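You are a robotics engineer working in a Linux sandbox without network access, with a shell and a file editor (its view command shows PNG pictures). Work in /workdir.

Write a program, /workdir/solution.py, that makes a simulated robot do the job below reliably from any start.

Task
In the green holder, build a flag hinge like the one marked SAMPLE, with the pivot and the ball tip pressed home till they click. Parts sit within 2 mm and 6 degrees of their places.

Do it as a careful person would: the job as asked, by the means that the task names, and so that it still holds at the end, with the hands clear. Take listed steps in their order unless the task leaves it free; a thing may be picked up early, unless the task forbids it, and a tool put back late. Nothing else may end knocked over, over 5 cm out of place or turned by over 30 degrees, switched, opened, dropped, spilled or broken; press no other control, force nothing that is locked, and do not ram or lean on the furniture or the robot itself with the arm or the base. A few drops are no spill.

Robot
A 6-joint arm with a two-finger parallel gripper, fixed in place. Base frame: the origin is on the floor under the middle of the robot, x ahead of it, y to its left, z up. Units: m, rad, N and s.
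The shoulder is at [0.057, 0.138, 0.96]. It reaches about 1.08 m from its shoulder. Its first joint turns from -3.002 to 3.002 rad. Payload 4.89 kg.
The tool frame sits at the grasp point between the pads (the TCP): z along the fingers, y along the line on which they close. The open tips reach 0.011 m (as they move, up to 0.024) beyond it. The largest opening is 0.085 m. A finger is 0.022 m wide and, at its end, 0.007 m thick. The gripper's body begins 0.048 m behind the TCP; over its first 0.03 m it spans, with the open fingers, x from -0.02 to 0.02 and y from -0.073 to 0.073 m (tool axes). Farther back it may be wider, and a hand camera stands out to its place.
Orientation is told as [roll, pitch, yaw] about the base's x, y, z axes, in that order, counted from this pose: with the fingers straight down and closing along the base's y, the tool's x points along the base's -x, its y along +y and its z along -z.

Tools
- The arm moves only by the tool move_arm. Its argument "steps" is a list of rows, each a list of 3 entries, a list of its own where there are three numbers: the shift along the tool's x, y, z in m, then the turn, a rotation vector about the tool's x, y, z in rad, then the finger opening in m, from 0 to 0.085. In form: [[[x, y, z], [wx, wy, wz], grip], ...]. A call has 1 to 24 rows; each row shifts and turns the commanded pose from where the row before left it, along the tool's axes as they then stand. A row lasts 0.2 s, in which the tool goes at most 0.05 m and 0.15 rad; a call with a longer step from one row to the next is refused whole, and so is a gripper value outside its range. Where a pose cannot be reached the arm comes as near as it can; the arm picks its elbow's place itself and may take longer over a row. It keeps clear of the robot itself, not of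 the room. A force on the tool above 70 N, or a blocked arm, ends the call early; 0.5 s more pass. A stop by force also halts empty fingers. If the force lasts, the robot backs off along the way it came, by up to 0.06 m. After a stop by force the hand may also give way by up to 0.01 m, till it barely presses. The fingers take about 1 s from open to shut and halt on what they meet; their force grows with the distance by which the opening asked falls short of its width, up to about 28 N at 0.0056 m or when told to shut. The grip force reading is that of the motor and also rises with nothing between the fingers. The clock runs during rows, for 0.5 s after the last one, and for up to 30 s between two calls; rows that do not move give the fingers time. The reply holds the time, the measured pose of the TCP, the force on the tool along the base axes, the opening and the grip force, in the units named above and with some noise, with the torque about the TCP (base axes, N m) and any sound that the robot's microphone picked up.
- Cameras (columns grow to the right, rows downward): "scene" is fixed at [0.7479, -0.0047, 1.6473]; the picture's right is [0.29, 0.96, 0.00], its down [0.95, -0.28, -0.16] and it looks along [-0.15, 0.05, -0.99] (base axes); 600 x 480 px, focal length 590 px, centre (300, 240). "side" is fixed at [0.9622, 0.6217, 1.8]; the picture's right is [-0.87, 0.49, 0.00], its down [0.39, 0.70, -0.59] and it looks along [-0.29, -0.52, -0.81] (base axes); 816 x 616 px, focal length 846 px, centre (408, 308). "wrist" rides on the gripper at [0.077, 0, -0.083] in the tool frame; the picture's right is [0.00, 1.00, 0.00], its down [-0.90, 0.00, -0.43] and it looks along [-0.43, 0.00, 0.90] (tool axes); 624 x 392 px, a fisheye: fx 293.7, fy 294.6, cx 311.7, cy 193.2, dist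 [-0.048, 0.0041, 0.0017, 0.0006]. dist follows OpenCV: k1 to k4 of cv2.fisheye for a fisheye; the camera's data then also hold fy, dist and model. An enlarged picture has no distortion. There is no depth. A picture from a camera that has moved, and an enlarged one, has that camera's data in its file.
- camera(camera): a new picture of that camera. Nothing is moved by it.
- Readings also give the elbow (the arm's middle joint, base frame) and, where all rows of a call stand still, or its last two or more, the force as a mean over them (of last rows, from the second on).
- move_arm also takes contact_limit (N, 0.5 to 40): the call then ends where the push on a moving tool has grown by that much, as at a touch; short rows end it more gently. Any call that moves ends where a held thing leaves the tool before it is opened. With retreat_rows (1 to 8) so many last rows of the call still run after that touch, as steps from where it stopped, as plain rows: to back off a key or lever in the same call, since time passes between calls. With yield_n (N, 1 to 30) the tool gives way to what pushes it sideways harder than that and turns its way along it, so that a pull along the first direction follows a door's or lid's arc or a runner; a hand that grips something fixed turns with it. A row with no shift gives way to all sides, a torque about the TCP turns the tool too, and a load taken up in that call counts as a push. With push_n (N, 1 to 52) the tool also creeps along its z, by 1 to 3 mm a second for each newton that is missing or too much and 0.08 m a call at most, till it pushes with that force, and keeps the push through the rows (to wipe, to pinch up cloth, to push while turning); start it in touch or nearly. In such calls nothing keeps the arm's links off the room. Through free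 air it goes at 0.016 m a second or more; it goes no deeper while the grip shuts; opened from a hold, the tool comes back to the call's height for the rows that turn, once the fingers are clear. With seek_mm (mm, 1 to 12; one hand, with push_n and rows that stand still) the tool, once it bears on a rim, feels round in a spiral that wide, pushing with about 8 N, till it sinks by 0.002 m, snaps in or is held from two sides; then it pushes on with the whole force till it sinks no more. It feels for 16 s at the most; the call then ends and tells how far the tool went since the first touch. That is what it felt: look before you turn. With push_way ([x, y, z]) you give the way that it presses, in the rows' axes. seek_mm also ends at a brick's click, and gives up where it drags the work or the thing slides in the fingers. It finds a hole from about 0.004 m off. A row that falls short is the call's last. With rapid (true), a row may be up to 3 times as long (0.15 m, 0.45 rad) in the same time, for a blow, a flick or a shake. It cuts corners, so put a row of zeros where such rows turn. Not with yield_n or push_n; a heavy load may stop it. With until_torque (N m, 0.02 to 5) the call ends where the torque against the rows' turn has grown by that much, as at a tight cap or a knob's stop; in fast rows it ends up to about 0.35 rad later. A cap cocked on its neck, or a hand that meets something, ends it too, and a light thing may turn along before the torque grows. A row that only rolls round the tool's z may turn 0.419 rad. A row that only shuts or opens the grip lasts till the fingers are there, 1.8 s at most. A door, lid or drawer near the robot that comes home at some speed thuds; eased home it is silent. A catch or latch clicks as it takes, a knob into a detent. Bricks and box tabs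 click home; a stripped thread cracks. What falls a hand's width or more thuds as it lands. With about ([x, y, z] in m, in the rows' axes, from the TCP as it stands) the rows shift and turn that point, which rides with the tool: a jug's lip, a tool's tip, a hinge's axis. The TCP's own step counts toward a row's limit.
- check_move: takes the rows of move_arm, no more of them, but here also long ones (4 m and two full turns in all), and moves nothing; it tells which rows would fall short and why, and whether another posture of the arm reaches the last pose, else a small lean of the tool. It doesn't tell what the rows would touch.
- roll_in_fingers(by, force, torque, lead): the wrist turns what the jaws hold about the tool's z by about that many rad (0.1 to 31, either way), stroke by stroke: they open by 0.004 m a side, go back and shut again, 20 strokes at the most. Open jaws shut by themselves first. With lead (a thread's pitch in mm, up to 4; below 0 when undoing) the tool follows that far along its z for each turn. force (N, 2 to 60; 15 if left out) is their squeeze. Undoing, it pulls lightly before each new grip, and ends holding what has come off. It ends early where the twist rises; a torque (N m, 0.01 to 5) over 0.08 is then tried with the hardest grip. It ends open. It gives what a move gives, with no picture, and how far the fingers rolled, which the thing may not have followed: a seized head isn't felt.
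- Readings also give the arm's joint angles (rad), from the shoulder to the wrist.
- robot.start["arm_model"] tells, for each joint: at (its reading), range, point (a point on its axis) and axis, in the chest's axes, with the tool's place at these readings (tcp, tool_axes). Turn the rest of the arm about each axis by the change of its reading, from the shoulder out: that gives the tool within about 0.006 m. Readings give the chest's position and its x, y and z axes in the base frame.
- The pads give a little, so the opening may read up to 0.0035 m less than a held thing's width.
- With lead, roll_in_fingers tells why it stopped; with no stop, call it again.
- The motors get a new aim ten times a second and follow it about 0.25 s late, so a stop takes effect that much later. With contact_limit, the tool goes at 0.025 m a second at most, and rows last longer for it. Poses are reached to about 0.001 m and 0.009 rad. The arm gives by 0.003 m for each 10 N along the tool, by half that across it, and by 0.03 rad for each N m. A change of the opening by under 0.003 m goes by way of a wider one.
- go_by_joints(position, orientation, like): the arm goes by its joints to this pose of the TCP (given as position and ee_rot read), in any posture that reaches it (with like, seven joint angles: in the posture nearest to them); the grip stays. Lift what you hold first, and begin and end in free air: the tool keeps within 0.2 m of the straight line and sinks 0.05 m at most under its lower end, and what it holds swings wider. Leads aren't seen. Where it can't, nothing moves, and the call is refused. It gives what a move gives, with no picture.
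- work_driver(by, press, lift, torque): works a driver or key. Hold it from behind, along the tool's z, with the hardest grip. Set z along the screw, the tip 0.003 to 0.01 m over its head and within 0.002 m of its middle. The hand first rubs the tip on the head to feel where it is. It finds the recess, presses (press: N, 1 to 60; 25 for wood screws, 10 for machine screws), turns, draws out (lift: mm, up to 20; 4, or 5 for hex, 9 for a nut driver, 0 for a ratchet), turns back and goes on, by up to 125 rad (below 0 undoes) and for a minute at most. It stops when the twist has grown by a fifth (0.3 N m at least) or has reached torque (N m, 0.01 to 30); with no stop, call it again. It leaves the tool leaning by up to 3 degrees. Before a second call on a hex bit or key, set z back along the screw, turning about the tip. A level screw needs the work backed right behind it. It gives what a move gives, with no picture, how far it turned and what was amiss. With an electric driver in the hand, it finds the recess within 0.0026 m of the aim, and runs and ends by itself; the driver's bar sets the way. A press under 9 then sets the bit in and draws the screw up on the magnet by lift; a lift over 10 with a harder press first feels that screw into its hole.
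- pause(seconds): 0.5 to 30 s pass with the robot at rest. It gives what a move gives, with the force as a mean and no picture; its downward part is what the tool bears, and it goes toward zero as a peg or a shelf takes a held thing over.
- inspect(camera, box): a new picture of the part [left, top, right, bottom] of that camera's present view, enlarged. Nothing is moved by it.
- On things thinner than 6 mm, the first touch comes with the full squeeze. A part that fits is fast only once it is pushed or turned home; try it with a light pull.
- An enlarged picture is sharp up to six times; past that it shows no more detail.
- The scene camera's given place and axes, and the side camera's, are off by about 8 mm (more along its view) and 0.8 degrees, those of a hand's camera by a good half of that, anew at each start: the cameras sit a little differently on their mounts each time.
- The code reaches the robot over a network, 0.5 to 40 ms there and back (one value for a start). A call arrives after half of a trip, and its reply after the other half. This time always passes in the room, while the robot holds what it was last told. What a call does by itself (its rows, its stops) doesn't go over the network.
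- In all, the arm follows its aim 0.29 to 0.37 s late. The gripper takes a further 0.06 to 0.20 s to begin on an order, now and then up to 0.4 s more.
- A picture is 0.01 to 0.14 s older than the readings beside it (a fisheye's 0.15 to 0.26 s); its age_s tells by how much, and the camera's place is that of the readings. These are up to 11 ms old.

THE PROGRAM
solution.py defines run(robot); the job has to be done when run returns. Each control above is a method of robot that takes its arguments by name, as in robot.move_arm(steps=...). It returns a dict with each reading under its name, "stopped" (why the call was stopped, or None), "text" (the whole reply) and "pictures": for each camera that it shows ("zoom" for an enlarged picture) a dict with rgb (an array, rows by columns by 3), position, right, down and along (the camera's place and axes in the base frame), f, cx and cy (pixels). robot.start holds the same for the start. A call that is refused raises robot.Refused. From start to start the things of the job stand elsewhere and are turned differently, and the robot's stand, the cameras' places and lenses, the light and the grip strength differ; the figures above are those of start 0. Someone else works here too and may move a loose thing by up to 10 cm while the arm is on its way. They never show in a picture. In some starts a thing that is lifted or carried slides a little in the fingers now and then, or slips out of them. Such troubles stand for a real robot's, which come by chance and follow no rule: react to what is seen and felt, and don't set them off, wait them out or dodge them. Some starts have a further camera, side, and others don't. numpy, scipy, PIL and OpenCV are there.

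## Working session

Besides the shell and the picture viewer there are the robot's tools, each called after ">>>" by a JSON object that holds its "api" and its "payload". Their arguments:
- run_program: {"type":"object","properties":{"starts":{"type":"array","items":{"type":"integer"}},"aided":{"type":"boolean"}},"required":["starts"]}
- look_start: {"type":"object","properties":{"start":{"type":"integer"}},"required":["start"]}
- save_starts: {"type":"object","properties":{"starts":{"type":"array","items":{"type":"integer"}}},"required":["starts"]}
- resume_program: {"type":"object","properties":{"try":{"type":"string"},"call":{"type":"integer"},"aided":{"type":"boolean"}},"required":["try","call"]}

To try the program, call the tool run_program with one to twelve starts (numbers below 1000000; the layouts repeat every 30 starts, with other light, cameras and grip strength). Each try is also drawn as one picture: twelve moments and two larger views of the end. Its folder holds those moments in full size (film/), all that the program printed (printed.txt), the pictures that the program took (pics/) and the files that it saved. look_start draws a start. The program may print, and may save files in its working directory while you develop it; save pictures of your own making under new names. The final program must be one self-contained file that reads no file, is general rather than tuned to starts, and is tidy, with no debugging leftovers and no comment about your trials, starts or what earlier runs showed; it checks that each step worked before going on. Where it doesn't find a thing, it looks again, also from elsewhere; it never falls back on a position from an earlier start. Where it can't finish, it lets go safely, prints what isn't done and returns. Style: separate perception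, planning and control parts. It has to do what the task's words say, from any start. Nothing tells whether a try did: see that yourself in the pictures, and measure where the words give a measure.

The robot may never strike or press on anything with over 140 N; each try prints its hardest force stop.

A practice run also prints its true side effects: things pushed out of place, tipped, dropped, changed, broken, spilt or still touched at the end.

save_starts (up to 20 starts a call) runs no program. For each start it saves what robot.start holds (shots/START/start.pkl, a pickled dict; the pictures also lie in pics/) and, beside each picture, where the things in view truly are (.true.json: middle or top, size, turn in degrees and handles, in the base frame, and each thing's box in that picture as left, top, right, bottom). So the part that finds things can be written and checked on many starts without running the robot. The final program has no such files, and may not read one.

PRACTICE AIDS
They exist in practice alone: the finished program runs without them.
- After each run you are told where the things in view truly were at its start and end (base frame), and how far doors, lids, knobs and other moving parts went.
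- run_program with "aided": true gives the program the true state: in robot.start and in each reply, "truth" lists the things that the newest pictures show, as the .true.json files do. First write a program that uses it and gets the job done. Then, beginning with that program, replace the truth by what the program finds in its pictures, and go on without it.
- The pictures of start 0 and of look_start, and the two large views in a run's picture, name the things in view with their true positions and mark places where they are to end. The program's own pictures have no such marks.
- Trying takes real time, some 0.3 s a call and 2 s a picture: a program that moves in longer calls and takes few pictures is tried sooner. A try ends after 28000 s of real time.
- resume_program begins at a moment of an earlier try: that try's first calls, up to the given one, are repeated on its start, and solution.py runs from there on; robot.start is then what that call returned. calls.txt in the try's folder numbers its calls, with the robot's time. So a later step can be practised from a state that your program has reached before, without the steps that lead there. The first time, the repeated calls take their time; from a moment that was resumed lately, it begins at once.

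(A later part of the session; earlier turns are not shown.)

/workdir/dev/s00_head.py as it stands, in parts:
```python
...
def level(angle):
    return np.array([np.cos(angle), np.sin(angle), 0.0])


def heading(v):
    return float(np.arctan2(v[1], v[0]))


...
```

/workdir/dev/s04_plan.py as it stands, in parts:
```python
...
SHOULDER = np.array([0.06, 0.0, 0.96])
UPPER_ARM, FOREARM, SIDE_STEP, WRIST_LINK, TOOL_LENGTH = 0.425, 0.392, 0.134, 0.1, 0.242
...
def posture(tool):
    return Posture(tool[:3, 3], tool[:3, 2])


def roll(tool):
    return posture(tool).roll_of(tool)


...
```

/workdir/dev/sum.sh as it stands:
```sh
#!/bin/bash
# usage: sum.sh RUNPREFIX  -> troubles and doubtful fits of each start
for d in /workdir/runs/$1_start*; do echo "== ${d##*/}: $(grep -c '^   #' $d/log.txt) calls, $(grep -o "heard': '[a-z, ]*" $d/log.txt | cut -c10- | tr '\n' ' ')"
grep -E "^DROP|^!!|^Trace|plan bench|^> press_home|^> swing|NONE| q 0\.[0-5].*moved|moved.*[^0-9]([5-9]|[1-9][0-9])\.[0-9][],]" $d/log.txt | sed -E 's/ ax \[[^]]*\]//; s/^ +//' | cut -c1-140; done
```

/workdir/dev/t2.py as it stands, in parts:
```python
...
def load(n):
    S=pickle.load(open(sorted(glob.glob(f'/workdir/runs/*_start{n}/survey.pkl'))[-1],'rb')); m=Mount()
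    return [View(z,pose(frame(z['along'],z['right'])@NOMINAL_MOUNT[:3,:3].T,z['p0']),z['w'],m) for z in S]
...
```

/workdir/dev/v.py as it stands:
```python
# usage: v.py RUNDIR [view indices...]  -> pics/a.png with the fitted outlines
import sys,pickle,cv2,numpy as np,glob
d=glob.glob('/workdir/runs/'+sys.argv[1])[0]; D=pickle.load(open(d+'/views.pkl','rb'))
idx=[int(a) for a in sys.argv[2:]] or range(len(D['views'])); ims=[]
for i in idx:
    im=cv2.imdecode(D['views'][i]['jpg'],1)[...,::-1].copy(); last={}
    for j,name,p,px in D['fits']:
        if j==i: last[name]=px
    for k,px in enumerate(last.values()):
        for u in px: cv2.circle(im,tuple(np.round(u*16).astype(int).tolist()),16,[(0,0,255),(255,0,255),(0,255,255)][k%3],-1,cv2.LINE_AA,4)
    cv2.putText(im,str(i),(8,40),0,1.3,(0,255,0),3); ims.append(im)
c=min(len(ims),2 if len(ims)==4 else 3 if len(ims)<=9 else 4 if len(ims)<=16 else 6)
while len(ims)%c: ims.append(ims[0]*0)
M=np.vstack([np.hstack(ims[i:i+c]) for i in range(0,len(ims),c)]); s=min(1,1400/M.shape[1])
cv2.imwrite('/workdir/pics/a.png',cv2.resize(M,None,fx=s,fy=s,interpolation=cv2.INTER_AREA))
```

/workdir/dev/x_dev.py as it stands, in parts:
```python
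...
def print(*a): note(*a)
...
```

View /workdir/runs/024_start88/film.png

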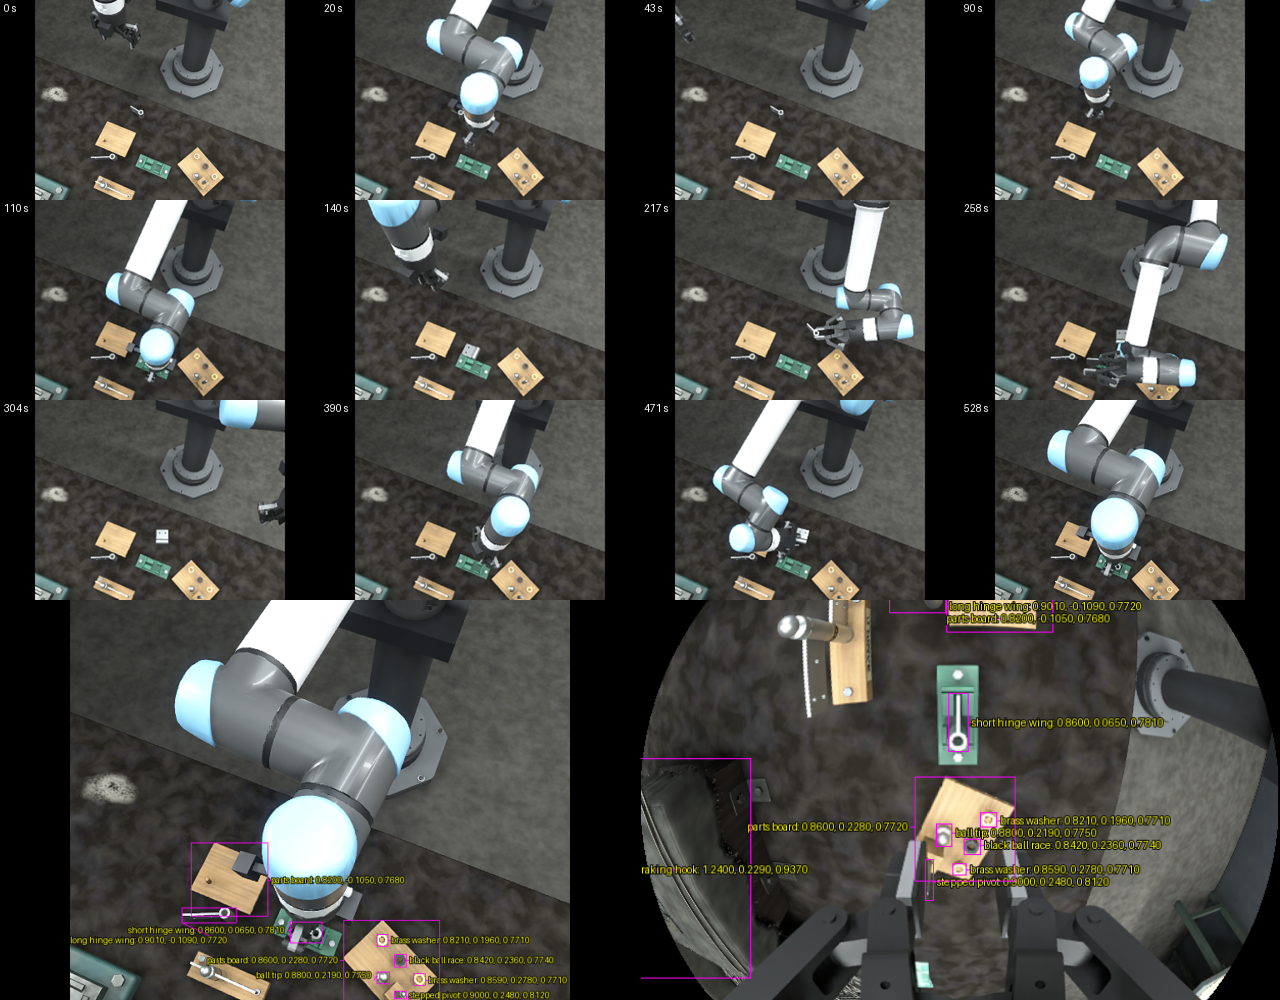

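```bash
cd /workdir; grep -v "   #[0-9]* view" runs/024_start88/log.txt | sed -n '150,260p' | grep -vE "^> (take_bearings|clear_hand|review)|^Mishap" | cut -c1-330 | head -60; cat runs/024_start88/printed.txt | head -20
```

```text
   #90 t244.1 [4]  p[723.9, 116.9, 828.8] F[7.2, -3.54, -3.69] w0.0387 g0.1  
   #91 t244.9 [8]  p[723.6, 118.0, 827.7] F[7.5, -1.6, -9.0] w0.0387 g0.0  {'out of reach, approached as far as the arm can': "row 1 (row 1: the arm would meet the robot's body; short by 0.017 m and 0.0 rad)"}
   #92 t246.2 [24]  p[724.6, 117.3, 871.3] F[10.4, -4.0, -12.5] w0.0386 g0.2  {'out of reach, approached as far as the arm can': "row 2 (row 2: the arm would meet the robot's body; short by 0.029 m and 0.0 rad)"}
   #94 t247.4 [24]  p[727.7, 114.0, 878.6] F[7.7, -2.3, -9.6] w0.0391 g0.0 stopped in row 2: the arm was blocked (arm near the robot's body); the commanded pose is now the measured one {'out of reach, approached as far as the arm can': "row 1 (row 1: the arm would meet the robot's body; short by 0.005 m and 0.0 rad)", 'stopped i
!! the arm was stopped on its way: stopped in row 2: the arm was blocked (arm near the robot's body); the commanded pose is now the measured one
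   #95 t250.5 [4]  p[790.7, 59.2, 814.3] F[25.18, -7.7, -17.72] w0.0331 g0.0 stopped in row 1: the force on the tool passed its limit at 259 N (the readings are from after the stop); the commanded pose is now the measured one {'the forearm leant on something, up to 64 N': '', 'stopped in row 1': 'the force on the tool passed its
   #96 t251.5 [9]  p[852.9, 31.7, 880.1] F[22.8, -10.8, -2.5] w0.0226 g0.0 stopped in row 1: the force on the tool passed its limit at 201 N (the readings are from after the stop); the commanded pose is now the measured one {'the forearm leant on something, up to 239 N': '', 'hardest press of base, trunk or arm so far': '131 N',
!! the arm was stopped on its way: stopped in row 1: the force on the tool passed its limit at 201 N (the readings are from after the stop); the commanded pose is now the measured one
   #97 t252.2 [4]  p[869.6, 24.8, 894.2] F[15.46, -10.14, 0.04] w0.0265 g0.1 stopped in row 1: the arm was blocked (forearm on something outside); the commanded pose is now the measured one {'the forearm leant on something, up to 141 N': '', 'hardest press of base, trunk or arm so far': '131 N', 'stopped in row 1': 'the arm was 
   #98 t253.1 [6]  p[869.1, 24.0, 890.4] F[24.4, -18.1, -3.9] w0.0288 g0.2  {'out of reach, approached as far as the arm can': 'row 1 (row 1: joint 5 at its end (1 is at the shoulder); short by 0.015 m and 0.0 rad)', 'the forearm leant on something, up to 18 N': '', 'hardest press of base, trunk or arm so far': '131 N'}
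   #99 t254.5 [24]  p[893.3, 33.3, 918.3] F[-0.4, -22.6, 23.3] w0.0294 g0.1 stopped in row 1: the arm was blocked; the commanded pose is now the measured one {'the forearm leant on something, up to 359 N': '', 'hardest press of base, trunk or arm so far': '277 N', 'stopped in row 1': 'the arm was blocked; the commanded pose is n
!! the arm was stopped on its way: stopped in row 1: the arm was blocked; the commanded pose is now the measured one
   #100 t256.9 [4]  p[901.9, 21.7, 920.1] F[15.58, -15.46, 14.85] w0.0354 g0.1 stopped in row 4: the arm was blocked; the commanded pose is now the measured one {'the forearm leant on something, up to 68 N': '', 'hardest press of base, trunk or arm so far': '277 N', 'stopped in row 4': 'the arm was blocked; the commanded pose is
   #101 t257.8 [5]  p[903.2, 21.4, 917.3] F[23.6, -13.9, 1.7] w0.0358 g0.1  {'out of reach, approached as far as the arm can': 'row 1 (row 1: joint 5 at its end (1 is at the shoulder); short by 0.011 m and 0.0 rad)', 'hardest press of base, trunk or arm so far': '277 N'}
!! no free way for the arm
   #102 t260.0 [4]  p[915.6, 2.1, 923.9] F[21.6, -19.08, 18.11] w0.0336 g0.0 stopped in row 1: the force on the tool passed its limit at 146 N (the readings are from after the stop); the commanded pose is now the measured one {'hardest press of base, trunk or arm so far': '277 N', 'stopped in row 1': 'the force on the tool passe
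   #103 t260.8 [4]  p[923.8, -12.5, 922.3] F[32.6, -22.6, -17.3] w0.0324 g0.0 stopped in row 2: the force on the tool passed its limit at 185 N (the readings are from after the stop); the commanded pose is now the measured one {'hardest press of base, trunk or arm so far': '277 N', 'stopped in row 2': 'the force on the tool pass
!! the arm was stopped on its way: stopped in row 2: the force on the tool passed its limit at 185 N (the readings are from after the stop); the commanded pose is now the measured one
   #104 t263.5 [4]  p[959.1, -70.7, 933.5] F[35.13, -23.46, 15.75] w0.0286 g0.2 stopped in row 1: the force on the tool passed its limit at 181 N (the readings are from after the stop); the commanded pose is now the measured one {'hardest press of base, trunk or arm so far': '277 N', 'stopped in row 1': 'the force on the tool pa
   #105 t264.8 [22]  p[965.8, -84.8, 925.1] F[7.5, -5.0, -5.7] w0.0222 g0.0 stopped in row 1: the force on the tool passed its limit at 99 N (the readings are from after the stop); the commanded pose is now the measured one {'hardest press of base, trunk or arm so far': '277 N', 'stopped in row 1': 'the force on the tool passed 
!! the arm was stopped on its way: stopped in row 1: the force on the tool passed its limit at 99 N (the readings are from after the stop); the commanded pose is now the measured one
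   #106 t272.6 [4]  p[974.7, -91.6, 916.4] F[35.82, -29.11, 6.98] w0.0262 g0.0  {'hardest press of base, trunk or arm so far': '277 N'}
   #107 t273.4 [4]  p[974.7, -91.6, 916.4] F[17.7, -38.4, 3.2] w0.0262 g0.2  {'out of reach, approached as far as the arm can': "row 1 (row 1: the arm would meet the robot's body; short by 0.011 m and 0.035 rad)", 'hardest press of base, trunk or arm so far': '277 N'}
   #108 t274.9 [24]  p[973.5, -93.9, 922.4] F[20.1, -8.1, -8.0] w0.0237 g0.1 stopped in row 4: the force on the tool passed its limit at 82 N (the readings are from after the stop); the commanded pose is now the measured one {'hardest press of base, trunk or arm so far': '277 N', 'stopped in row 4': 'the force on the tool passed
!! the arm was stopped on its way: stopped in row 4: the force on the tool passed its limit at 82 N (the readings are from after the stop); the commanded pose is now the measured one
   #109 t276.9 [4]  p[982.3, -121.4, 924.0] F[25.28, -18.08, 0.95] w0.0274 g0.0 stopped in row 1: the force on the tool passed its limit at 97 N (the readings are from after the stop); the commanded pose is now the measured one {'hardest press of base, trunk or arm so far': '277 N', 'stopped in row 1': 'the force on the tool pas
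   #110 t277.5 [4]  p[988.5, -120.4, 919.8] F[15.7, -21.8, -10.7] w0.0251 g0.0 stopped in row 1: the force on the tool passed its limit at 95 N (the readings are from after the stop); the commanded pose is now the measured one {'hardest press of base, trunk or arm so far': '277 N', 'stopped in row 1': 'the force on the tool pass
!! the arm was stopped on its way: stopped in row 1: the force on the tool passed its limit at 95 N (the readings are from after the stop); the commanded pose is now the measured one
   #111 t281.6 [4]  p[994.5, -122.1, 925.2] F[11.13, -5.83, 3.76] w0.0329 g0.2  {'hardest press of base, trunk or arm so far': '277 N'}
   #112 t282.4 [4]  p[993.3, -121.9, 923.9] F[22.4, -10.0, 18.1] w0.0331 g0.1  {'out of reach, approached as far as the arm can': "row 1 (row 1: the arm would meet the robot's body; short by 0.009 m and 0.035 rad)", 'hardest press of base, trunk or arm so far': '277 N'}
   #113 t287.6 [22]  p[835.7, 47.4, 915.1] F[-0.08, 0.44, 0.04] w0.0355 g0.1  {'hardest press of base, trunk or arm so far': '277 N'}
   #115 t292.1 [18]  p[835.5, 86.8, 918.5] F[0.13, 0.05, -0.08] w0.0355 g0.0  {'hardest press of base, trunk or arm so far': '277 N'}
      find_over [32, 33] NONE short wing [866.5, 86.3, 754.9] ax [-0.384, -0.073, 0.92] yaw -89.8 q 0.24 moved [6.6, 1.3, -3.1] 23deg
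< review 9s
> take_stock
   #117 t303.9 [12]  p[691.8, 316.6, 1127.3] F[-0.48, 0.49, 0.38] w0.0355 g0.1  {'hardest press of base, trunk or arm so far': '277 N'}
   #119 t306.4 [8]  p[743.7, 158.5, 1131.4] F[-0.14, -0.24, 0.09] w0.0355 g0.0  {'hardest press of base, trunk or arm so far': '277 N'}
   #121 t308.8 [8]  p[757.8, -9.1, 1130.9] F[0.34, -0.39, -0.08] w0.0355 g0.1  {'hardest press of base, trunk or arm so far': '277 N'}
   #123 t311.3 [8]  p[738.9, -173.9, 1130.0] F[-0.16, -0.44, 0.2] w0.0355 g0.1  {'hardest press of base, trunk or arm so far': '277 N'}
   #125 t313.8 [8]  p[681.6, -338.4, 1131.1] F[-0.02, -0.34, 0.19] w0.0355 g0.2  {'hardest press of base, trunk or arm so far': '277 N'}
> search
       holder [860.0, 85.0, 758.0] ax [0.001, 0.001, 1.0] yaw -90.0 q 0.71
       sample [984.8, -38.9, 748.5] ax [-0.009, -0.008, 1.0] yaw -90.0 q 0.69
       parts board [860.1, 228.1, 750.6] ax [0.0, -0.0, 1.0] yaw -115.3 q 0.89
       peg board [844.8, -139.9, 749.4] ax [-0.0, 0.0, 1.0] yaw -90.2 q 0.92
       long wing [889.5, -76.2, 748.2] ax [0.02, -0.056, 0.998] yaw -66.4 q 0.85
       short wing [755.0, 83.8, 760.5] ax [0.37, -0.929, -0.007] yaw -158.3 q 0.70
       pivot [900.3, 248.3, 760.4] ax [-0.006, 0.0, 1.0] yaw -115.3 q 0.86
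       ball race [842.4, 237.0, 769.5] ax [-0.001, -0.001, 1.0] yaw -115.1 q 0.72
       washer [859.3, 278.6, 770.0] ax [-0.002, -0.001, 1.0] yaw -117.7 q 0.99
       washer [821.7, 196.6, 770.5] ax [-0.0, 0.0, 1.0] yaw -97.9 q 0.83
       ball tip [880.1, 219.6, 761.0] ax [0.001, 0.001, 1.0] yaw -115.3 q 0.73
< search 32s
< take_stock 33s
< take_bearings 42s
> add_next
> approach short wing [755.0, 83.8, 760.5] ax [0.37, -0.929, -0.007] yaw -158.3 q 0.70
      plan bench cost 2.67 snug True tool z [-0.43, 0.21, -0.88] y [-0.87, -0.35, 0.34] 6.7s
> stand_off short wing [755.0, 83.8, 760.5] ax [0.37, -0.929, -0.007] yaw -158.3 q 0.70
   #127 t349.2 [24]  p[825.3, 27.2, 911.7] F[-0.5, 0.5, 0.4] w0.0454 g0.1  {'hardest press of base, trunk or arm so far': '277 N'}
Not done: fitting the short wing, pivot, washer, ball race, washer, long wing, ball tip.
```

```bash
cd /workdir; grep -c "out of reach" runs/0{1[4-9],2}*/log.txt | grep -v ":0"; grep -h "out of reach" runs/0{1[4-9],2}*/log.txt | grep -v 024_ | sed -E 's/.*can.: //' | sed -E 's/[0-9.]+/N/g' | sort | uniq -c | sort -rn | head -20; grep -h "{" runs/0{1[4-9],2}*/log.txt | grep -oE "\{['\"][a-z ,']+" | sort | uniq -c | sort -rn | head
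```

```text
runs/024_start88/log.txt:13
      8 "row N (row N: the arm would meet the robot's body; short by N m and N rad)"}
      2 "row N (row N: the arm would meet the robot's body; short by N m and N rad)", 'hardest press of base, trunk or arm so far': 'N N'}
      1 'row N (row N: joint N at its end (N is at the shoulder); short by N m and N rad)', 'the forearm leant on something, up to N N': '', 'hardest press of base, trunk or arm so far': 'N N'}
      1 'row N (row N: joint N at its end (N is at the shoulder); short by N m and N rad)', 'hardest press of base, trunk or arm so far': 'N N'}
      1 "row N (row N: the arm would meet the robot's body; short by N m and N rad)", 'stopped in row N': "the arm was blocked (arm near the robot's body); the commanded pose is now the measured one"}
    118 {'heard'
     68 {'hardest press of base, trunk or arm so far'
     48 {'stops so far'
     29 {'stopped in row 
     13 {'out of reach, approached as far as the arm can'
      5 {'the forearm leant on something, up to 
```

```bash
cat > /tmp/s1.py <<'E'
exec(open('/workdir/dev/lib.py').read())
def desc(T):
    P=posture(T); w=P.point-TOOL_LENGTH*P.direction-SHOULDER
    sw=heading(w)-np.arcsin(SIDE_STEP/max(np.hypot(*w[:2]),SIDE_STEP)); side=level(sw+np.pi/2)
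    return round(float(P.direction@side),2), round(float(P.direction[2]),2), round(roll(T),2), np.round(P.link,2).tolist()
rows=[]
for d in sorted(glob.glob('/workdir/runs/01[4-9]*')+glob.glob('/workdir/runs/02*')):
    try: D=pickle.load(open(d+'/views.pkl','rb'))
    except Exception as e: continue
    for i,v in enumerate(D['views']):
        rows.append((*desc(v['tool']),d.split('/')[-1],i))
rows.sort()
for r in rows[:25]+rows[-12:]: print(r)
D=pickle.load(open('/workdir/runs/024_start88/views.pkl','rb')); print(D['views'][26]['tool'])
s=pickle.load(open(sorted(glob.glob('/workdir/shots/*/start.pkl'))[0],'rb')); print(s['arm_model']); print(s['text'][:1500])
E
python /tmp/s1.py; cd /workdir; grep -l check_move dev/*.py
```

```text
(-0.94, -0.34, -1.54, [0.92, 0.4, -0.02], '018_start10', 82)
(-0.94, -0.34, -1.47, [0.93, 0.36, -0.09], '023_start81', 16)
(-0.93, -0.36, -1.78, [0.94, 0.3, 0.16], '024_start88', 26)
(-0.93, -0.36, -1.78, [0.94, 0.3, 0.16], '024_start88', 27)
(-0.93, -0.36, -1.78, [0.94, 0.3, 0.16], '024_start88', 28)
(-0.93, -0.36, -1.78, [0.94, 0.3, 0.16], '024_start88', 29)
(-0.93, -0.36, -1.78, [0.94, 0.3, 0.16], '024_start88', 30)
(-0.93, -0.36, -1.78, [0.94, 0.3, 0.17], '024_start88', 31)
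(-0.91, -0.35, -0.92, [0.73, -0.36, -0.57], '023_start64', 16)
(-0.91, -0.34, -0.9, [0.73, -0.36, -0.59], '015_start4', 16)
(-0.9, -0.44, -1.41, [0.93, 0.35, -0.15], '014_start21', 26)
(-0.9, -0.43, -1.52, [0.93, 0.35, -0.04], '015_start21', 16)
(-0.9, -0.35, -0.9, [0.73, -0.36, -0.58], '014_start4', 16)
(-0.89, -0.43, -1.86, [0.95, 0.16, 0.25], '023_start65', 26)
(-0.88, -0.43, -1.11, [0.9, 0.15, -0.41], '023_start65', 50)
(-0.87, -0.44, -2.1, [0.89, -0.05, 0.45], '019_start15', 56)
(-0.87, -0.34, -0.68, [0.6, 0.31, -0.73], '014_start2', 16)
(-0.87, -0.24, -0.48, [0.47, 0.19, -0.86], '018_start10', 65)
(-0.86, -0.44, -2.19, [0.83, 0.2, 0.52], '024_start88', 52)
(-0.86, -0.34, -0.68, [0.61, 0.31, -0.73], '020_start32', 16)
(-0.85, -0.34, -0.61, [0.57, 0.28, -0.77], '023_start62', 16)
(-0.85, -0.33, -0.62, [0.55, 0.31, -0.77], '014_start2', 17)
(-0.82, -0.57, -1.49, [1.0, 0.03, -0.05], '022_start48', 36)
(-0.8, -0.56, -1.1, [0.93, 0.02, -0.38], '022_start48', 35)
(-0.8, -0.44, -0.71, [0.67, 0.3, -0.68], '018_start10', 33)
(0.85, -0.44, 0.91, [0.77, -0.32, -0.55], '018_start13', 26)
(0.89, -0.39, 1.03, [0.77, -0.42, -0.48], '022_start38', 263)
(0.89, -0.25, 0.51, [0.39, -0.36, -0.84], '023_start71', 46)
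(0.89, -0.25, 0.53, [0.4, -0.37, -0.84], '020_start41', 47)
(0.9, -0.44, 1.74, [0.6, -0.78, 0.15], '017_start6', 36)
(0.9, -0.43, 1.47, [0.76, -0.64, -0.09], '020_start20', 29)
(0.9, -0.43, 1.55, [0.65, -0.76, -0.02], '020_start24', 59)
(0.9, -0.25, 0.57, [0.42, -0.39, -0.82], '014_start11', 55)
(0.92, -0.34, 1.05, [0.84, -0.28, -0.47], '018_start10', 141)
(0.92, -0.25, 0.65, [0.37, -0.52, -0.77], '019_start9', 61)
(0.94, -0.35, 1.63, [0.87, -0.49, 0.03], '022_start38', 265)
(0.94, -0.35, 1.64, [0.87, -0.49, 0.04], '022_start38', 264)
[[ 0.166 -0.925  0.343  0.723]
 [-0.318 -0.38  -0.869  0.119]
 [ 0.933  0.034 -0.357  0.82 ]
 [ 0.     0.     0.     1.   ]]
{'at': [0.0199, 0.03351, 0.0, 1.87309, 1.90642, 1.56853, 0.0199], 'range': [[-2.96706, 2.96706], [-1.65806, 1.95477], [0.0, 0.0], [0.03491, 2.86234], [-1.15192, 4.76475], [-2.96706, 2.96706], [-3.05433, 3.05433]], 'point': [[0.06, 0.0, 0.0], [0.0573, 0.138, 0.0], [0.0573, 0.138, 0.0], [0.0741, 0.0073, 0.4248], [0.4441, 0.0146, 0.2955], [0.4416, 0.1416, 0.2955], [0.5416, 0.1438, 0.1955]], 'axis': [[0.0, 0.0, 1.0], [-0.0199, 0.9998, 0.0], [0.0, 0.0, 0.0], [-0.0199, 0.9998, 0.0], [0.0199, -0.9998, 0.0], [-0.9998, -0.0199, 0.0003], [-0.0003, 0.0023, -1.0]], 'slides': [False, False, False, False, False, False, False], 'tcp': [0.5415, 0.1441, 0.0535], 'tool_axes': [[-1.0, 0.0, 0.0003], [0.0, 1.0, 0.0023], [-0.0003, 0.0023, -1.0]]}
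clock: 0.0
position: [0.5417, 0.144, 1.0133]
ee_rot: [0.002, 0.0, 0.0]
force: [-0.7, -0.7, 0.4]
torque: [-0.01, -0.03, 0.01]
gripper_width: 0.0855
grip_force: 0.0
joint angles: [0.019, 0.033, 0.0, 1.873, 1.906, 1.569, 0.019]
elbow: [0.0742, 0.0049, 1.3856]
chest position: [-0.0002, -0.0002, 0.9602]
chest axes: [[1.0, -0.0002, 0.0], [0.0002, 1.0, 0.0], [0.0, 0.0, 1.0]]
```

```bash
cd /workdir; grep -v "   #[0-9]* view" runs/024_start88/log.txt | grep -E "^!!" | cut -c1-120 | uniq -c; dev/sum.sh 024 | grep -v "^find_again.*washer" | head -90
```

```text
      1 !! the arm was stopped on its way: stopped in row 14: the held thing left the tool; the commanded pose is now the measur
      1 !! there is no way to set the short wing down
      1 !! the arm was stopped on its way: stopped in row 2: the arm was blocked (arm near the robot's body); the commanded pose
      1 !! the arm was stopped on its way: stopped in row 1: the force on the tool passed its limit at 201 N (the readings are f
      1 !! the arm was stopped on its way: stopped in row 1: the arm was blocked; the commanded pose is now the measured one
      1 !! no free way for the arm
      1 !! the arm was stopped on its way: stopped in row 2: the force on the tool passed its limit at 185 N (the readings are f
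      1 !! the arm was stopped on its way: stopped in row 1: the force on the tool passed its limit at 99 N (the readings are fr
      1 !! the arm was stopped on its way: stopped in row 4: the force on the tool passed its limit at 82 N (the readings are fr
      1 !! the arm was stopped on its way: stopped in row 1: the force on the tool passed its limit at 95 N (the readings are fr
      1 !! the arm was stopped on its way: stopped in row 8: the held thing left the tool; the commanded pose is now the measure
      1 !! the arm was stopped on its way: stopped in row 14: the held thing left the tool; the commanded pose is now the measur
== 024_start66: 947 calls, snap snap 
DROP slide 1 0.0066
!! the pivot has slid in the fingers
find_over [22, 23] NONE pivot [804.8, 30.7, 767.9] yaw -88.9 q 0.25 moved [-5.1, -4.0, -1.5] 20deg
DROP slide 2 0.0069
!! the pivot has slid in the fingers
find_over [32, 33] NONE pivot [804.9, 28.8, 767.2] yaw -89.5 q 0.28 moved [-5.0, -5.9, -2.3] 19deg
find_over [39, 40] NONE pivot [887.1, 233.8, 764.7] yaw -89.0 q 0.35 moved [-1.6, 1.4, 4.9] 22deg
find_again [44, 45, 46] NONE pivot [832.1, 47.8, 748.8] yaw -63.8 q 0.38 moved [0.0, 0.1, -0.1] 0deg
find_over [52, 53] NONE pivot [885.8, 239.7, 764.1] yaw -88.4 q 0.32 moved [-2.8, 7.3, 4.4] 23deg
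find_again [54, 55, 56] NONE pivot [568.1, 555.8, 768.9] yaw -0.1 q 0.39 moved [1.0, -16.2, -2.2] 1deg
find_again [57, 58, 59] NONE pivot [567.1, 553.1, 771.2] yaw 0.0 q 0.38 moved [0.0, -17.0, -0.1] 0deg
find_over [65, 66] NONE pivot [890.6, 243.3, 763.1] yaw -88.8 q 0.27 moved [1.9, 10.9, 3.4] 23deg
find_again [67, 68, 69]  pivot [555.2, 118.7, 770.0] yaw 179.9 q 0.54 moved [0.1, 0.9, -0.4] 5deg
find_again [70] NONE pivot [547.3, 117.5, 769.8] yaw 178.6 q 0.02 moved [-7.9, -1.3, -0.2] 1deg
!! the pivot is not where it was
find_over [71, 72] NONE pivot [811.6, 29.0, 767.4] yaw -90.0 q 0.27 moved [1.7, -5.7, -2.1] 20deg
find_over [78, 79] NONE pivot [886.4, 238.0, 761.8] yaw -88.7 q 0.31 moved [-2.1, 5.4, 2.1] 22deg
find_over [91, 92] NONE pivot [890.4, 230.8, 761.2] yaw -89.6 q 0.33 moved [1.9, -1.7, 1.5] 21deg
find_again [93, 94, 95]  pivot [568.0, -28.0, 747.7] yaw -0.1 q 0.55 moved [0.1, 18.1, -0.3] 0deg
find_again [96, 97, 98]  pivot [567.5, 68.8, 744.0] yaw -2.0 q 0.50 moved [-0.7, -0.5, 1.2] 1deg
find_over [104, 105] NONE pivot [890.3, 226.0, 761.4] yaw -90.6 q 0.31 moved [1.7, -6.6, 1.7] 20deg
find_again [106, 107, 108]  pivot [567.7, 122.0, 748.7] yaw -0.1 q 0.53 moved [0.7, 106.2, -1.3] 179deg
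find_again [109, 110, 111]  pivot [564.4, -37.4, 755.4] yaw 180.0 q 0.47 moved [-0.8, 21.1, 2.4] 2deg
find_again [112] NONE pivot [566.5, -37.1, 752.1] yaw -179.4 q 0.40 moved [2.1, 0.3, -3.3] 2deg
!! the pivot is not where it was
find_over [113, 114] NONE pivot [804.5, 29.1, 767.7] yaw -89.5 q 0.28 moved [-5.4, -5.6, -1.7] 19deg
find_over [120, 121] NONE pivot [886.1, 232.1, 774.6] yaw -89.2 q 0.33 moved [-2.6, -0.6, 15.1] 22deg
find_over [133, 134] NONE pivot [890.5, 235.0, 763.9] yaw -89.0 q 0.31 moved [1.8, 2.3, 4.4] 23deg
find_again [135, 136, 137] NONE pivot [567.2, 544.6, 770.9] yaw -0.0 q 0.39 moved [0.0, -21.1, -0.2] 0deg
find_again [138, 139, 140]  pivot [554.7, 84.6, 771.3] yaw 179.8 q 0.50 moved [-0.0, -1.5, -0.1] 4deg
find_again [141] NONE pivot [550.5, 91.5, 771.9] yaw 177.5 q 0.03 moved [-4.2, 6.9, 0.5] 2deg
!! the pivot is not where it was
find_over [142, 143] NONE pivot [810.8, 33.8, 748.5] yaw -88.9 q 0.31 moved [0.9, -1.0, -20.9] 19deg
find_over [149, 150] NONE pivot [885.7, 226.3, 774.7] yaw -88.9 q 0.32 moved [-2.9, -6.3, 15.4] 21deg
find_again [154, 155, 156] NONE pivot [829.7, 22.2, 748.3] yaw -110.6 q 0.39 moved [-0.4, -0.7, 0.0] 8deg
find_over [162, 163] NONE pivot [888.7, 231.4, 762.6] yaw -89.5 q 0.33 moved [0.1, -1.2, 3.4] 22deg
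find_again [167, 168, 169]  pivot [568.4, -192.8, 747.1] yaw 180.0 q 0.52 moved [0.5, 2.0, -1.4] 7deg
find_over [175, 176] NONE pivot [890.4, 226.1, 760.8] yaw -90.6 q 0.31 moved [1.8, -6.4, 1.5] 20deg
find_again [177, 178, 179]  pivot [564.5, 448.3, 753.5] yaw 178.8 q 0.49 moved [0.1, 0.0, -0.2] 2deg
find_again [180, 181, 182] NONE pivot [564.7, 562.3, 753.4] yaw -0.4 q 0.45 moved [-0.2, -13.4, 0.7] 20deg
!! the pivot was not found
find_over [183, 184] NONE pivot [804.3, 29.8, 768.5] yaw -89.4 q 0.27 moved [-5.6, -4.9, -1.0] 19deg
find_over [190, 191] NONE pivot [884.2, 232.8, 771.4] yaw -88.9 q 0.35 moved [-4.4, 0.2, 12.0] 22deg
find_again [195, 196, 197] NONE pivot [959.3, -81.3, 758.3] yaw -0.3 q 0.39 moved [-1.1, -4.0, 4.6] 1deg
find_over [203, 204] NONE pivot [885.8, 232.2, 768.5] yaw -89.2 q 0.35 moved [-2.8, -0.5, 9.2] 22deg
find_again [205, 206, 207]  pivot [567.6, 63.9, 748.9] yaw 179.8 q 0.53 moved [2.4, 0.9, -8.0] 6deg
find_again [208, 209, 210]  pivot [568.3, -42.9, 747.1] yaw -0.1 q 0.53 moved [0.1, 0.2, -0.3] 0deg
find_over [216, 217] NONE pivot [886.3, 238.4, 764.2] yaw -88.4 q 0.34 moved [-2.3, 5.7, 4.9] 24deg
find_again [218, 219, 220]  pivot [565.2, 103.5, 757.6] yaw 179.8 q 0.54 moved [0.2, -2.4, -0.9] 7deg
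find_again [221] NONE pivot [564.9, 109.2, 758.0] yaw 179.9 q 0.33 moved [-0.4, 5.8, 0.5] 2deg
!! the pivot is not where it was
find_over [222, 223] NONE pivot [811.5, 32.4, 746.4] yaw -89.7 q 0.29 moved [1.6, -2.3, -23.0] 3deg
find_over [229, 230] NONE pivot [885.6, 231.7, 770.2] yaw -89.0 q 0.34 moved [-3.1, -1.1, 10.7] 22deg
find_again [234, 235, 236]  pivot [563.6, 313.6, 749.4] yaw 179.9 q 0.46 moved [0.1, 18.2, -0.2] 33deg
find_over [242, 243] NONE pivot [885.4, 232.0, 770.0] yaw -88.9 q 0.34 moved [-3.4, -0.9, 10.5] 23deg
find_again [244, 245, 246] NONE pivot [566.0, -145.9, 751.3] yaw 178.9 q 0.42 moved [0.2, 9.5, -0.7] 8deg
find_again [247, 248, 249]  pivot [564.4, 11.5, 755.1] yaw 179.9 q 0.52 moved [-0.2, -2.5, 0.4] 4deg
find_again [250] NONE pivot [564.5, 28.6, 756.4] yaw -178.9 q 0.31 moved [0.1, 17.1, 1.4] 1deg
!! the pivot is not where it was
find_over [251, 252] NONE pivot [804.6, 30.0, 767.3] yaw -89.4 q 0.29 moved [-5.3, -4.7, -2.2] 19deg
find_over [258, 259] NONE pivot [888.4, 235.6, 766.4] yaw -88.9 q 0.33 moved [-0.2, 3.0, 6.8] 22deg
find_again [263, 264, 265] NONE pivot [898.6, -123.4, 850.3] yaw 0.0 q 0.31 moved [-0.1, 8.6, -3.5] 2deg
find_over [271, 272] NONE pivot [890.2, 225.5, 761.7] yaw -90.5 q 0.32 moved [1.6, -7.0, 2.1] 20deg
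find_again [273, 274, 275] NONE pivot [566.8, 447.4, 771.5] yaw -0.2 q 0.37 moved [-0.3, -16.6, 0.9] 1deg
find_again [276, 277, 278]  pivot [557.5, 119.2, 779.8] yaw -0.1 q 0.55 moved [-0.3, 0.7, 0.8] 1deg
find_again [279] NONE pivot [552.2, 134.3, 780.6] yaw -1.1 q 0.42 moved [-5.3, 15.1, 0.9] 2deg
!! the pivot is not where it was
find_over [280, 281] NONE pivot [810.5, 31.7, 746.8] yaw -89.6 q 0.28 moved [0.5, -3.0, -22.6] 3deg
find_over [287, 288] NONE pivot [890.6, 234.1, 759.9] yaw -89.4 q 0.28 moved [1.9, 1.6, 0.6] 21deg
find_over [300, 301] NONE pivot [889.0, 231.7, 765.4] yaw -89.3 q 0.34 moved [0.3, -0.8, 6.1] 21deg
find_again [302, 303, 304] NONE pivot [567.3, 549.7, 771.0] yaw -0.1 q 0.41 moved [0.1, -23.0, -0.3] 0deg
find_again [305, 306, 307] NONE pivot [566.3, -75.4, 747.0] yaw 1.4 q 0.39 moved [0.4, 5.1, -1.8] 0deg
find_over [313, 314] NONE pivot [889.9, 223.6, 762.7] yaw -91.1 q 0.31 moved [1.2, -8.9, 3.4] 20deg
find_again [315, 316, 317] NONE pivot [568.4, 545.7, 768.0] yaw -0.1 q 0.43 moved [1.0, -18.1, -2.3] 1deg
!! the pivot was not found
find_over [321, 322] NONE pivot [804.3, 31.0, 768.6] yaw -89.1 q 0.25 moved [-5.7, -3.7, -0.8] 19deg
find_over [328, 329] NONE pivot [886.3, 246.3, 768.9] yaw -86.4 q 0.34 moved [-2.2, 13.7, 9.4] 26deg
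find_held [360]  long wing [811.2, 34.8, 908.5] yaw 89.8 q 0.59 moved [-0.1, -0.2, 0.9] 1deg
== 024_start79: 305 calls, snap snap 
DROP slide 1 0.007
!! the pivot has slid in the fingers
find_over [22, 23] NONE pivot [907.2, -21.5, 770.7] yaw -92.5 q 0.28 moved [-2.9, -6.3, 1.4] 22deg
DROP slide 2 0.0067
!! the pivot has slid in the fingers
> press_home pivot [910.4, -15.5, 771.1] yaw -89.9 q 0.81
== 024_start88: 195 calls, 
!! the arm was stopped on its way: stopped in row 14: the held thing left the tool; the commanded pose is now the measured one
find_over [16, 17] NONE short wing [864.3, 84.0, 759.2] yaw -89.7 q 0.25 moved [4.3, -1.0, 1.2] 22deg
plan bench cost 1.14 snug True tool z [-0.11, -0.5, -0.86] y [-0.14, -0.85, 0.51] 11.4s
```

```bash
cd /workdir; grep -v "   #[0-9]* view" runs/024_start66/log.txt | grep -A24 "DROP slide 2" | cut -c1-150; grep -E "pivot" runs/024_start66/log.txt | tail -22 | cut -c1-150; grep "look_closer pivot" runs/024_start66/log.txt | cut -c21-100 | head -30; python dev/v.py 024_start66 32 33 36 44 45 46
```

```text
DROP slide 2 0.0069
> set_down
> line_up
   #125 t306.9 [16]  p[808.0, 35.9, 923.9] F[-0.14, -0.07, -0.67] w0.0069 g40.0  
> measure_held
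> let_down
   #126 t311.6 [20] push_n=3 p[808.3, 35.8, 898.6] F[-0.1, -0.13, -0.65] w0.0069 g39.4  
   #127 t316.2 [20] push_n=3 p[808.2, 35.6, 879.4] F[0.16, 0.07, 0.2] w0.0069 g39.5  
   #128 t320.9 [20] push_n=3 p[808.2, 35.6, 879.0] F[-0.29, 0.1, 2.54] w0.0069 g39.4  
> release pivot [807.9, 35.7, 789.2] ax [0.0, 0.001, 1.0] yaw -105.0 q 0.71
   #129 t322.7 [4]  p[808.3, 35.8, 877.9] F[0.02, 0.25, 0.14] w0.0171 g0.0  
   #130 t324.6 [6]  p[808.0, 36.9, 929.7] F[-0.02, 0.2, 0.22] w0.0171 g0.0  
!! the pivot has slid in the fingers
Mishap: the pivot has slid in the fingers.
> take_bearings
> clear_hand
   #131 t326.4 [4]  p[808.0, 36.9, 929.7] F[0.22, -0.08, -0.11] w0.03 g0.1  
> review
   #132 t329.3 [11]  p[783.9, 12.6, 961.3] F[-0.1, -0.06, -0.11] w0.03 g0.1  
   #134 t333.9 [18]  p[786.3, 56.2, 959.6] F[0.07, -0.3, 0.17] w0.03 g0.1  
      find_over [32, 33] NONE pivot [804.9, 28.8, 767.2] ax [-0.31, -0.095, 0.946] yaw -89.5 q 0.28 moved [-5.0, -5.9, -2.3] 19deg
< review 9s
> take_stock
   #136 t345.9 [13]  p[708.3, 278.7, 1129.0] F[-0.4, 0.48, 0.35] w0.03 g0.0  
   #138 t348.4 [8]  p[751.9, 113.5, 1131.5] F[0.0, -0.13, 0.01] w0.03 g0.0  
      find_over [313, 314] NONE pivot [889.9, 223.6, 762.7] ax [-0.327, -0.066, 0.943] yaw -91.1 q 0.31 moved [1.2, -8.9, 3.4] 20deg
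> look_closer pivot [567.4, 602.4, 754.4] ax [0.0, -1.0, 0.0] yaw 0.0 q 0.59
      find_again [315, 316, 317] NONE pivot [568.4, 545.7, 768.0] ax [-0.002, -1.0, -0.0] yaw -0.1 q 0.43 moved [1.0, -18.1, -2.3] 1deg
> look_closer pivot [567.4, -43.6, 764.4] ax [0.0, -1.0, 0.0] yaw 0.0 q 0.44
!! the pivot was not found
Mishap: the pivot was not found.
      find_over [321, 322] NONE pivot [804.3, 31.0, 768.6] ax [-0.303, -0.114, 0.946] yaw -89.1 q 0.25 moved [-5.7, -3.7, -0.8] 19deg
      find_over [328, 329] NONE pivot [886.3, 246.3, 768.9] ax [-0.313, -0.302, 0.9] yaw -86.4 q 0.34 moved [-2.2, 13.7, 9.4] 26deg
> look_closer pivot [785.4, -24.1, 749.4] ax [0.0, 0.0, 1.0] yaw 0.0 q 0.24
      find_again [330, 331, 332]  pivot [841.9, 35.2, 751.5] ax [-0.299, 0.018, 0.954] yaw -104.1 q 0.78 moved [-0.1, 0.0, 0.0] 0deg
       pivot [841.9, 35.2, 751.5] ax [-0.299, 0.018, 0.954] yaw -104.1 q 0.78
> approach pivot [841.9, 35.2, 751.5] ax [-0.299, 0.018, 0.954] yaw -104.1 q 0.78
> stand_off pivot [841.9, 35.2, 751.5] ax [-0.299, 0.018, 0.954] yaw -104.1 q 0.78
      find_again [333]  pivot [841.2, 35.0, 751.2] ax [-0.292, 0.02, 0.956] yaw -104.2 q 0.64 moved [-0.7, -0.2, -0.3] 0deg
      find_again [334]  pivot [841.7, 35.1, 751.0] ax [-0.294, 0.019, 0.956] yaw -104.2 q 0.83 moved [-0.2, -0.1, -0.5] 0deg
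> stand_off pivot [841.7, 35.1, 751.0] ax [-0.294, 0.019, 0.956] yaw -104.2 q 0.78
      find_again [334, 335]  pivot [841.4, 35.0, 751.5] ax [-0.295, 0.019, 0.955] yaw -104.2 q 0.82 moved [-0.3, -0.1, 0.5] 0deg
> pick_up pivot [841.4, 35.0, 751.5] ax [-0.295, 0.019, 0.955] yaw -104.2 q 0.78
      find_held [336]  pivot [810.7, 34.4, 833.6] ax [-0.003, -0.006, 1.0] yaw -105.3 q 0.86 moved [0.5, -0.4, -0.2] 1deg
> release pivot [809.9, 34.7, 769.4] ax [0.001, 0.001, 1.0] yaw -105.0 q 0.00
      find_over [337, 338]  pivot [809.8, 34.8, 770.4] ax [0.001, -0.0, 1.0] yaw -90.0 q 0.80 moved [-0.1, 0.0, 1.0] 0deg
> count_in pivot [809.9, 34.7, 769.4] ax [0.001, 0.001, 1.0] yaw -90.0 q 0.00
[793.4, 23.9, 759.4] ax [0.0, 0.0, 1.0] yaw 0.0 q 0.18
[793.4, 41.9, 759.4] ax [0.0, 0.0, 1.0] yaw 0.0 q 0.18
[567.4, 598.4, 754.4] ax [0.0, -1.0, 0.0] yaw 0.0 q 0.54
[567.4, 570.4, 754.4] ax [0.0, -1.0, 0.0] yaw 0.0 q 0.54
[567.4, 184.4, 754.4] ax [0.0, -1.0, 0.0] yaw 0.0 q 0.46
[565.4, 524.4, 764.4] ax [0.0, -1.0, 0.0] yaw 0.0 q 0.31
[565.4, 510.4, 764.4] ax [0.0, -1.0, 0.0] yaw 0.0 q 0.30
[567.4, -77.6, 754.4] ax [0.0, -1.0, 0.0] yaw 0.0 q 0.45
[575.4, 54.4, 754.4] ax [0.0, -1.0, 0.0] yaw 0.0 q 0.41
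[575.4, 96.4, 754.4] ax [0.0, -1.0, 0.0] yaw 0.0 q 0.41
[575.4, 8.4, 754.4] ax [0.0, -1.0, 0.0] yaw 0.0 q 0.39
[847.4, 543.9, 749.4] ax [0.0, 0.0, 1.0] yaw 0.0 q 0.17
[857.4, 159.9, 759.4] ax [0.0, 0.0, 1.0] yaw 0.0 q 0.17
[567.4, 572.4, 754.4] ax [0.0, -1.0, 0.0] yaw 0.0 q 0.57
[567.4, 184.4, 754.4] ax [0.0, -1.0, 0.0] yaw 0.0 q 0.47
[791.4, 74.4, 754.4] ax [0.0, -1.0, 0.0] yaw 0.0 q 0.17
[831.7, -66.6, 754.4] ax [-0.043, 0.999, 0.0] yaw -177.5 q 0.16
[567.4, 600.4, 764.4] ax [0.0, -1.0, 0.0] yaw 0.0 q 0.58
[567.4, -43.6, 764.4] ax [0.0, -1.0, 0.0] yaw 0.0 q 0.44
[567.4, 570.4, 764.4] ax [0.0, -1.0, 0.0] yaw 0.0 q 0.58
[567.4, 600.4, 764.4] ax [0.0, -1.0, 0.0] yaw 0.0 q 0.58
[945.1, -93.5, 754.4] ax [0.998, 0.065, 0.0] yaw 93.7 q 0.33
[1061.6, -82.5, 754.4] ax [-0.994, -0.107, 0.0] yaw -83.8 q 0.30
[567.4, 132.4, 764.4] ax [0.0, -1.0, 0.0] yaw 0.0 q 0.43
[567.4, -75.6, 754.4] ax [0.0, -1.0, 0.0] yaw 0.0 q 0.44
[567.4, 132.4, 764.4] ax [0.0, -1.0, 0.0] yaw 0.0 q 0.43
[836.0, 68.2, 754.4] ax [-0.086, -0.996, 0.0] yaw -4.9 q 0.15
[577.4, 360.4, 754.4] ax [0.0, -1.0, 0.0] yaw 0.0 q 0.15
[567.4, -45.6, 754.4] ax [0.0, -1.0, 0.0] yaw 0.0 q 0.43
[575.4, 52.4, 754.4] ax [0.0, -1.0, 0.0] yaw 0.0 q 0.42
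```

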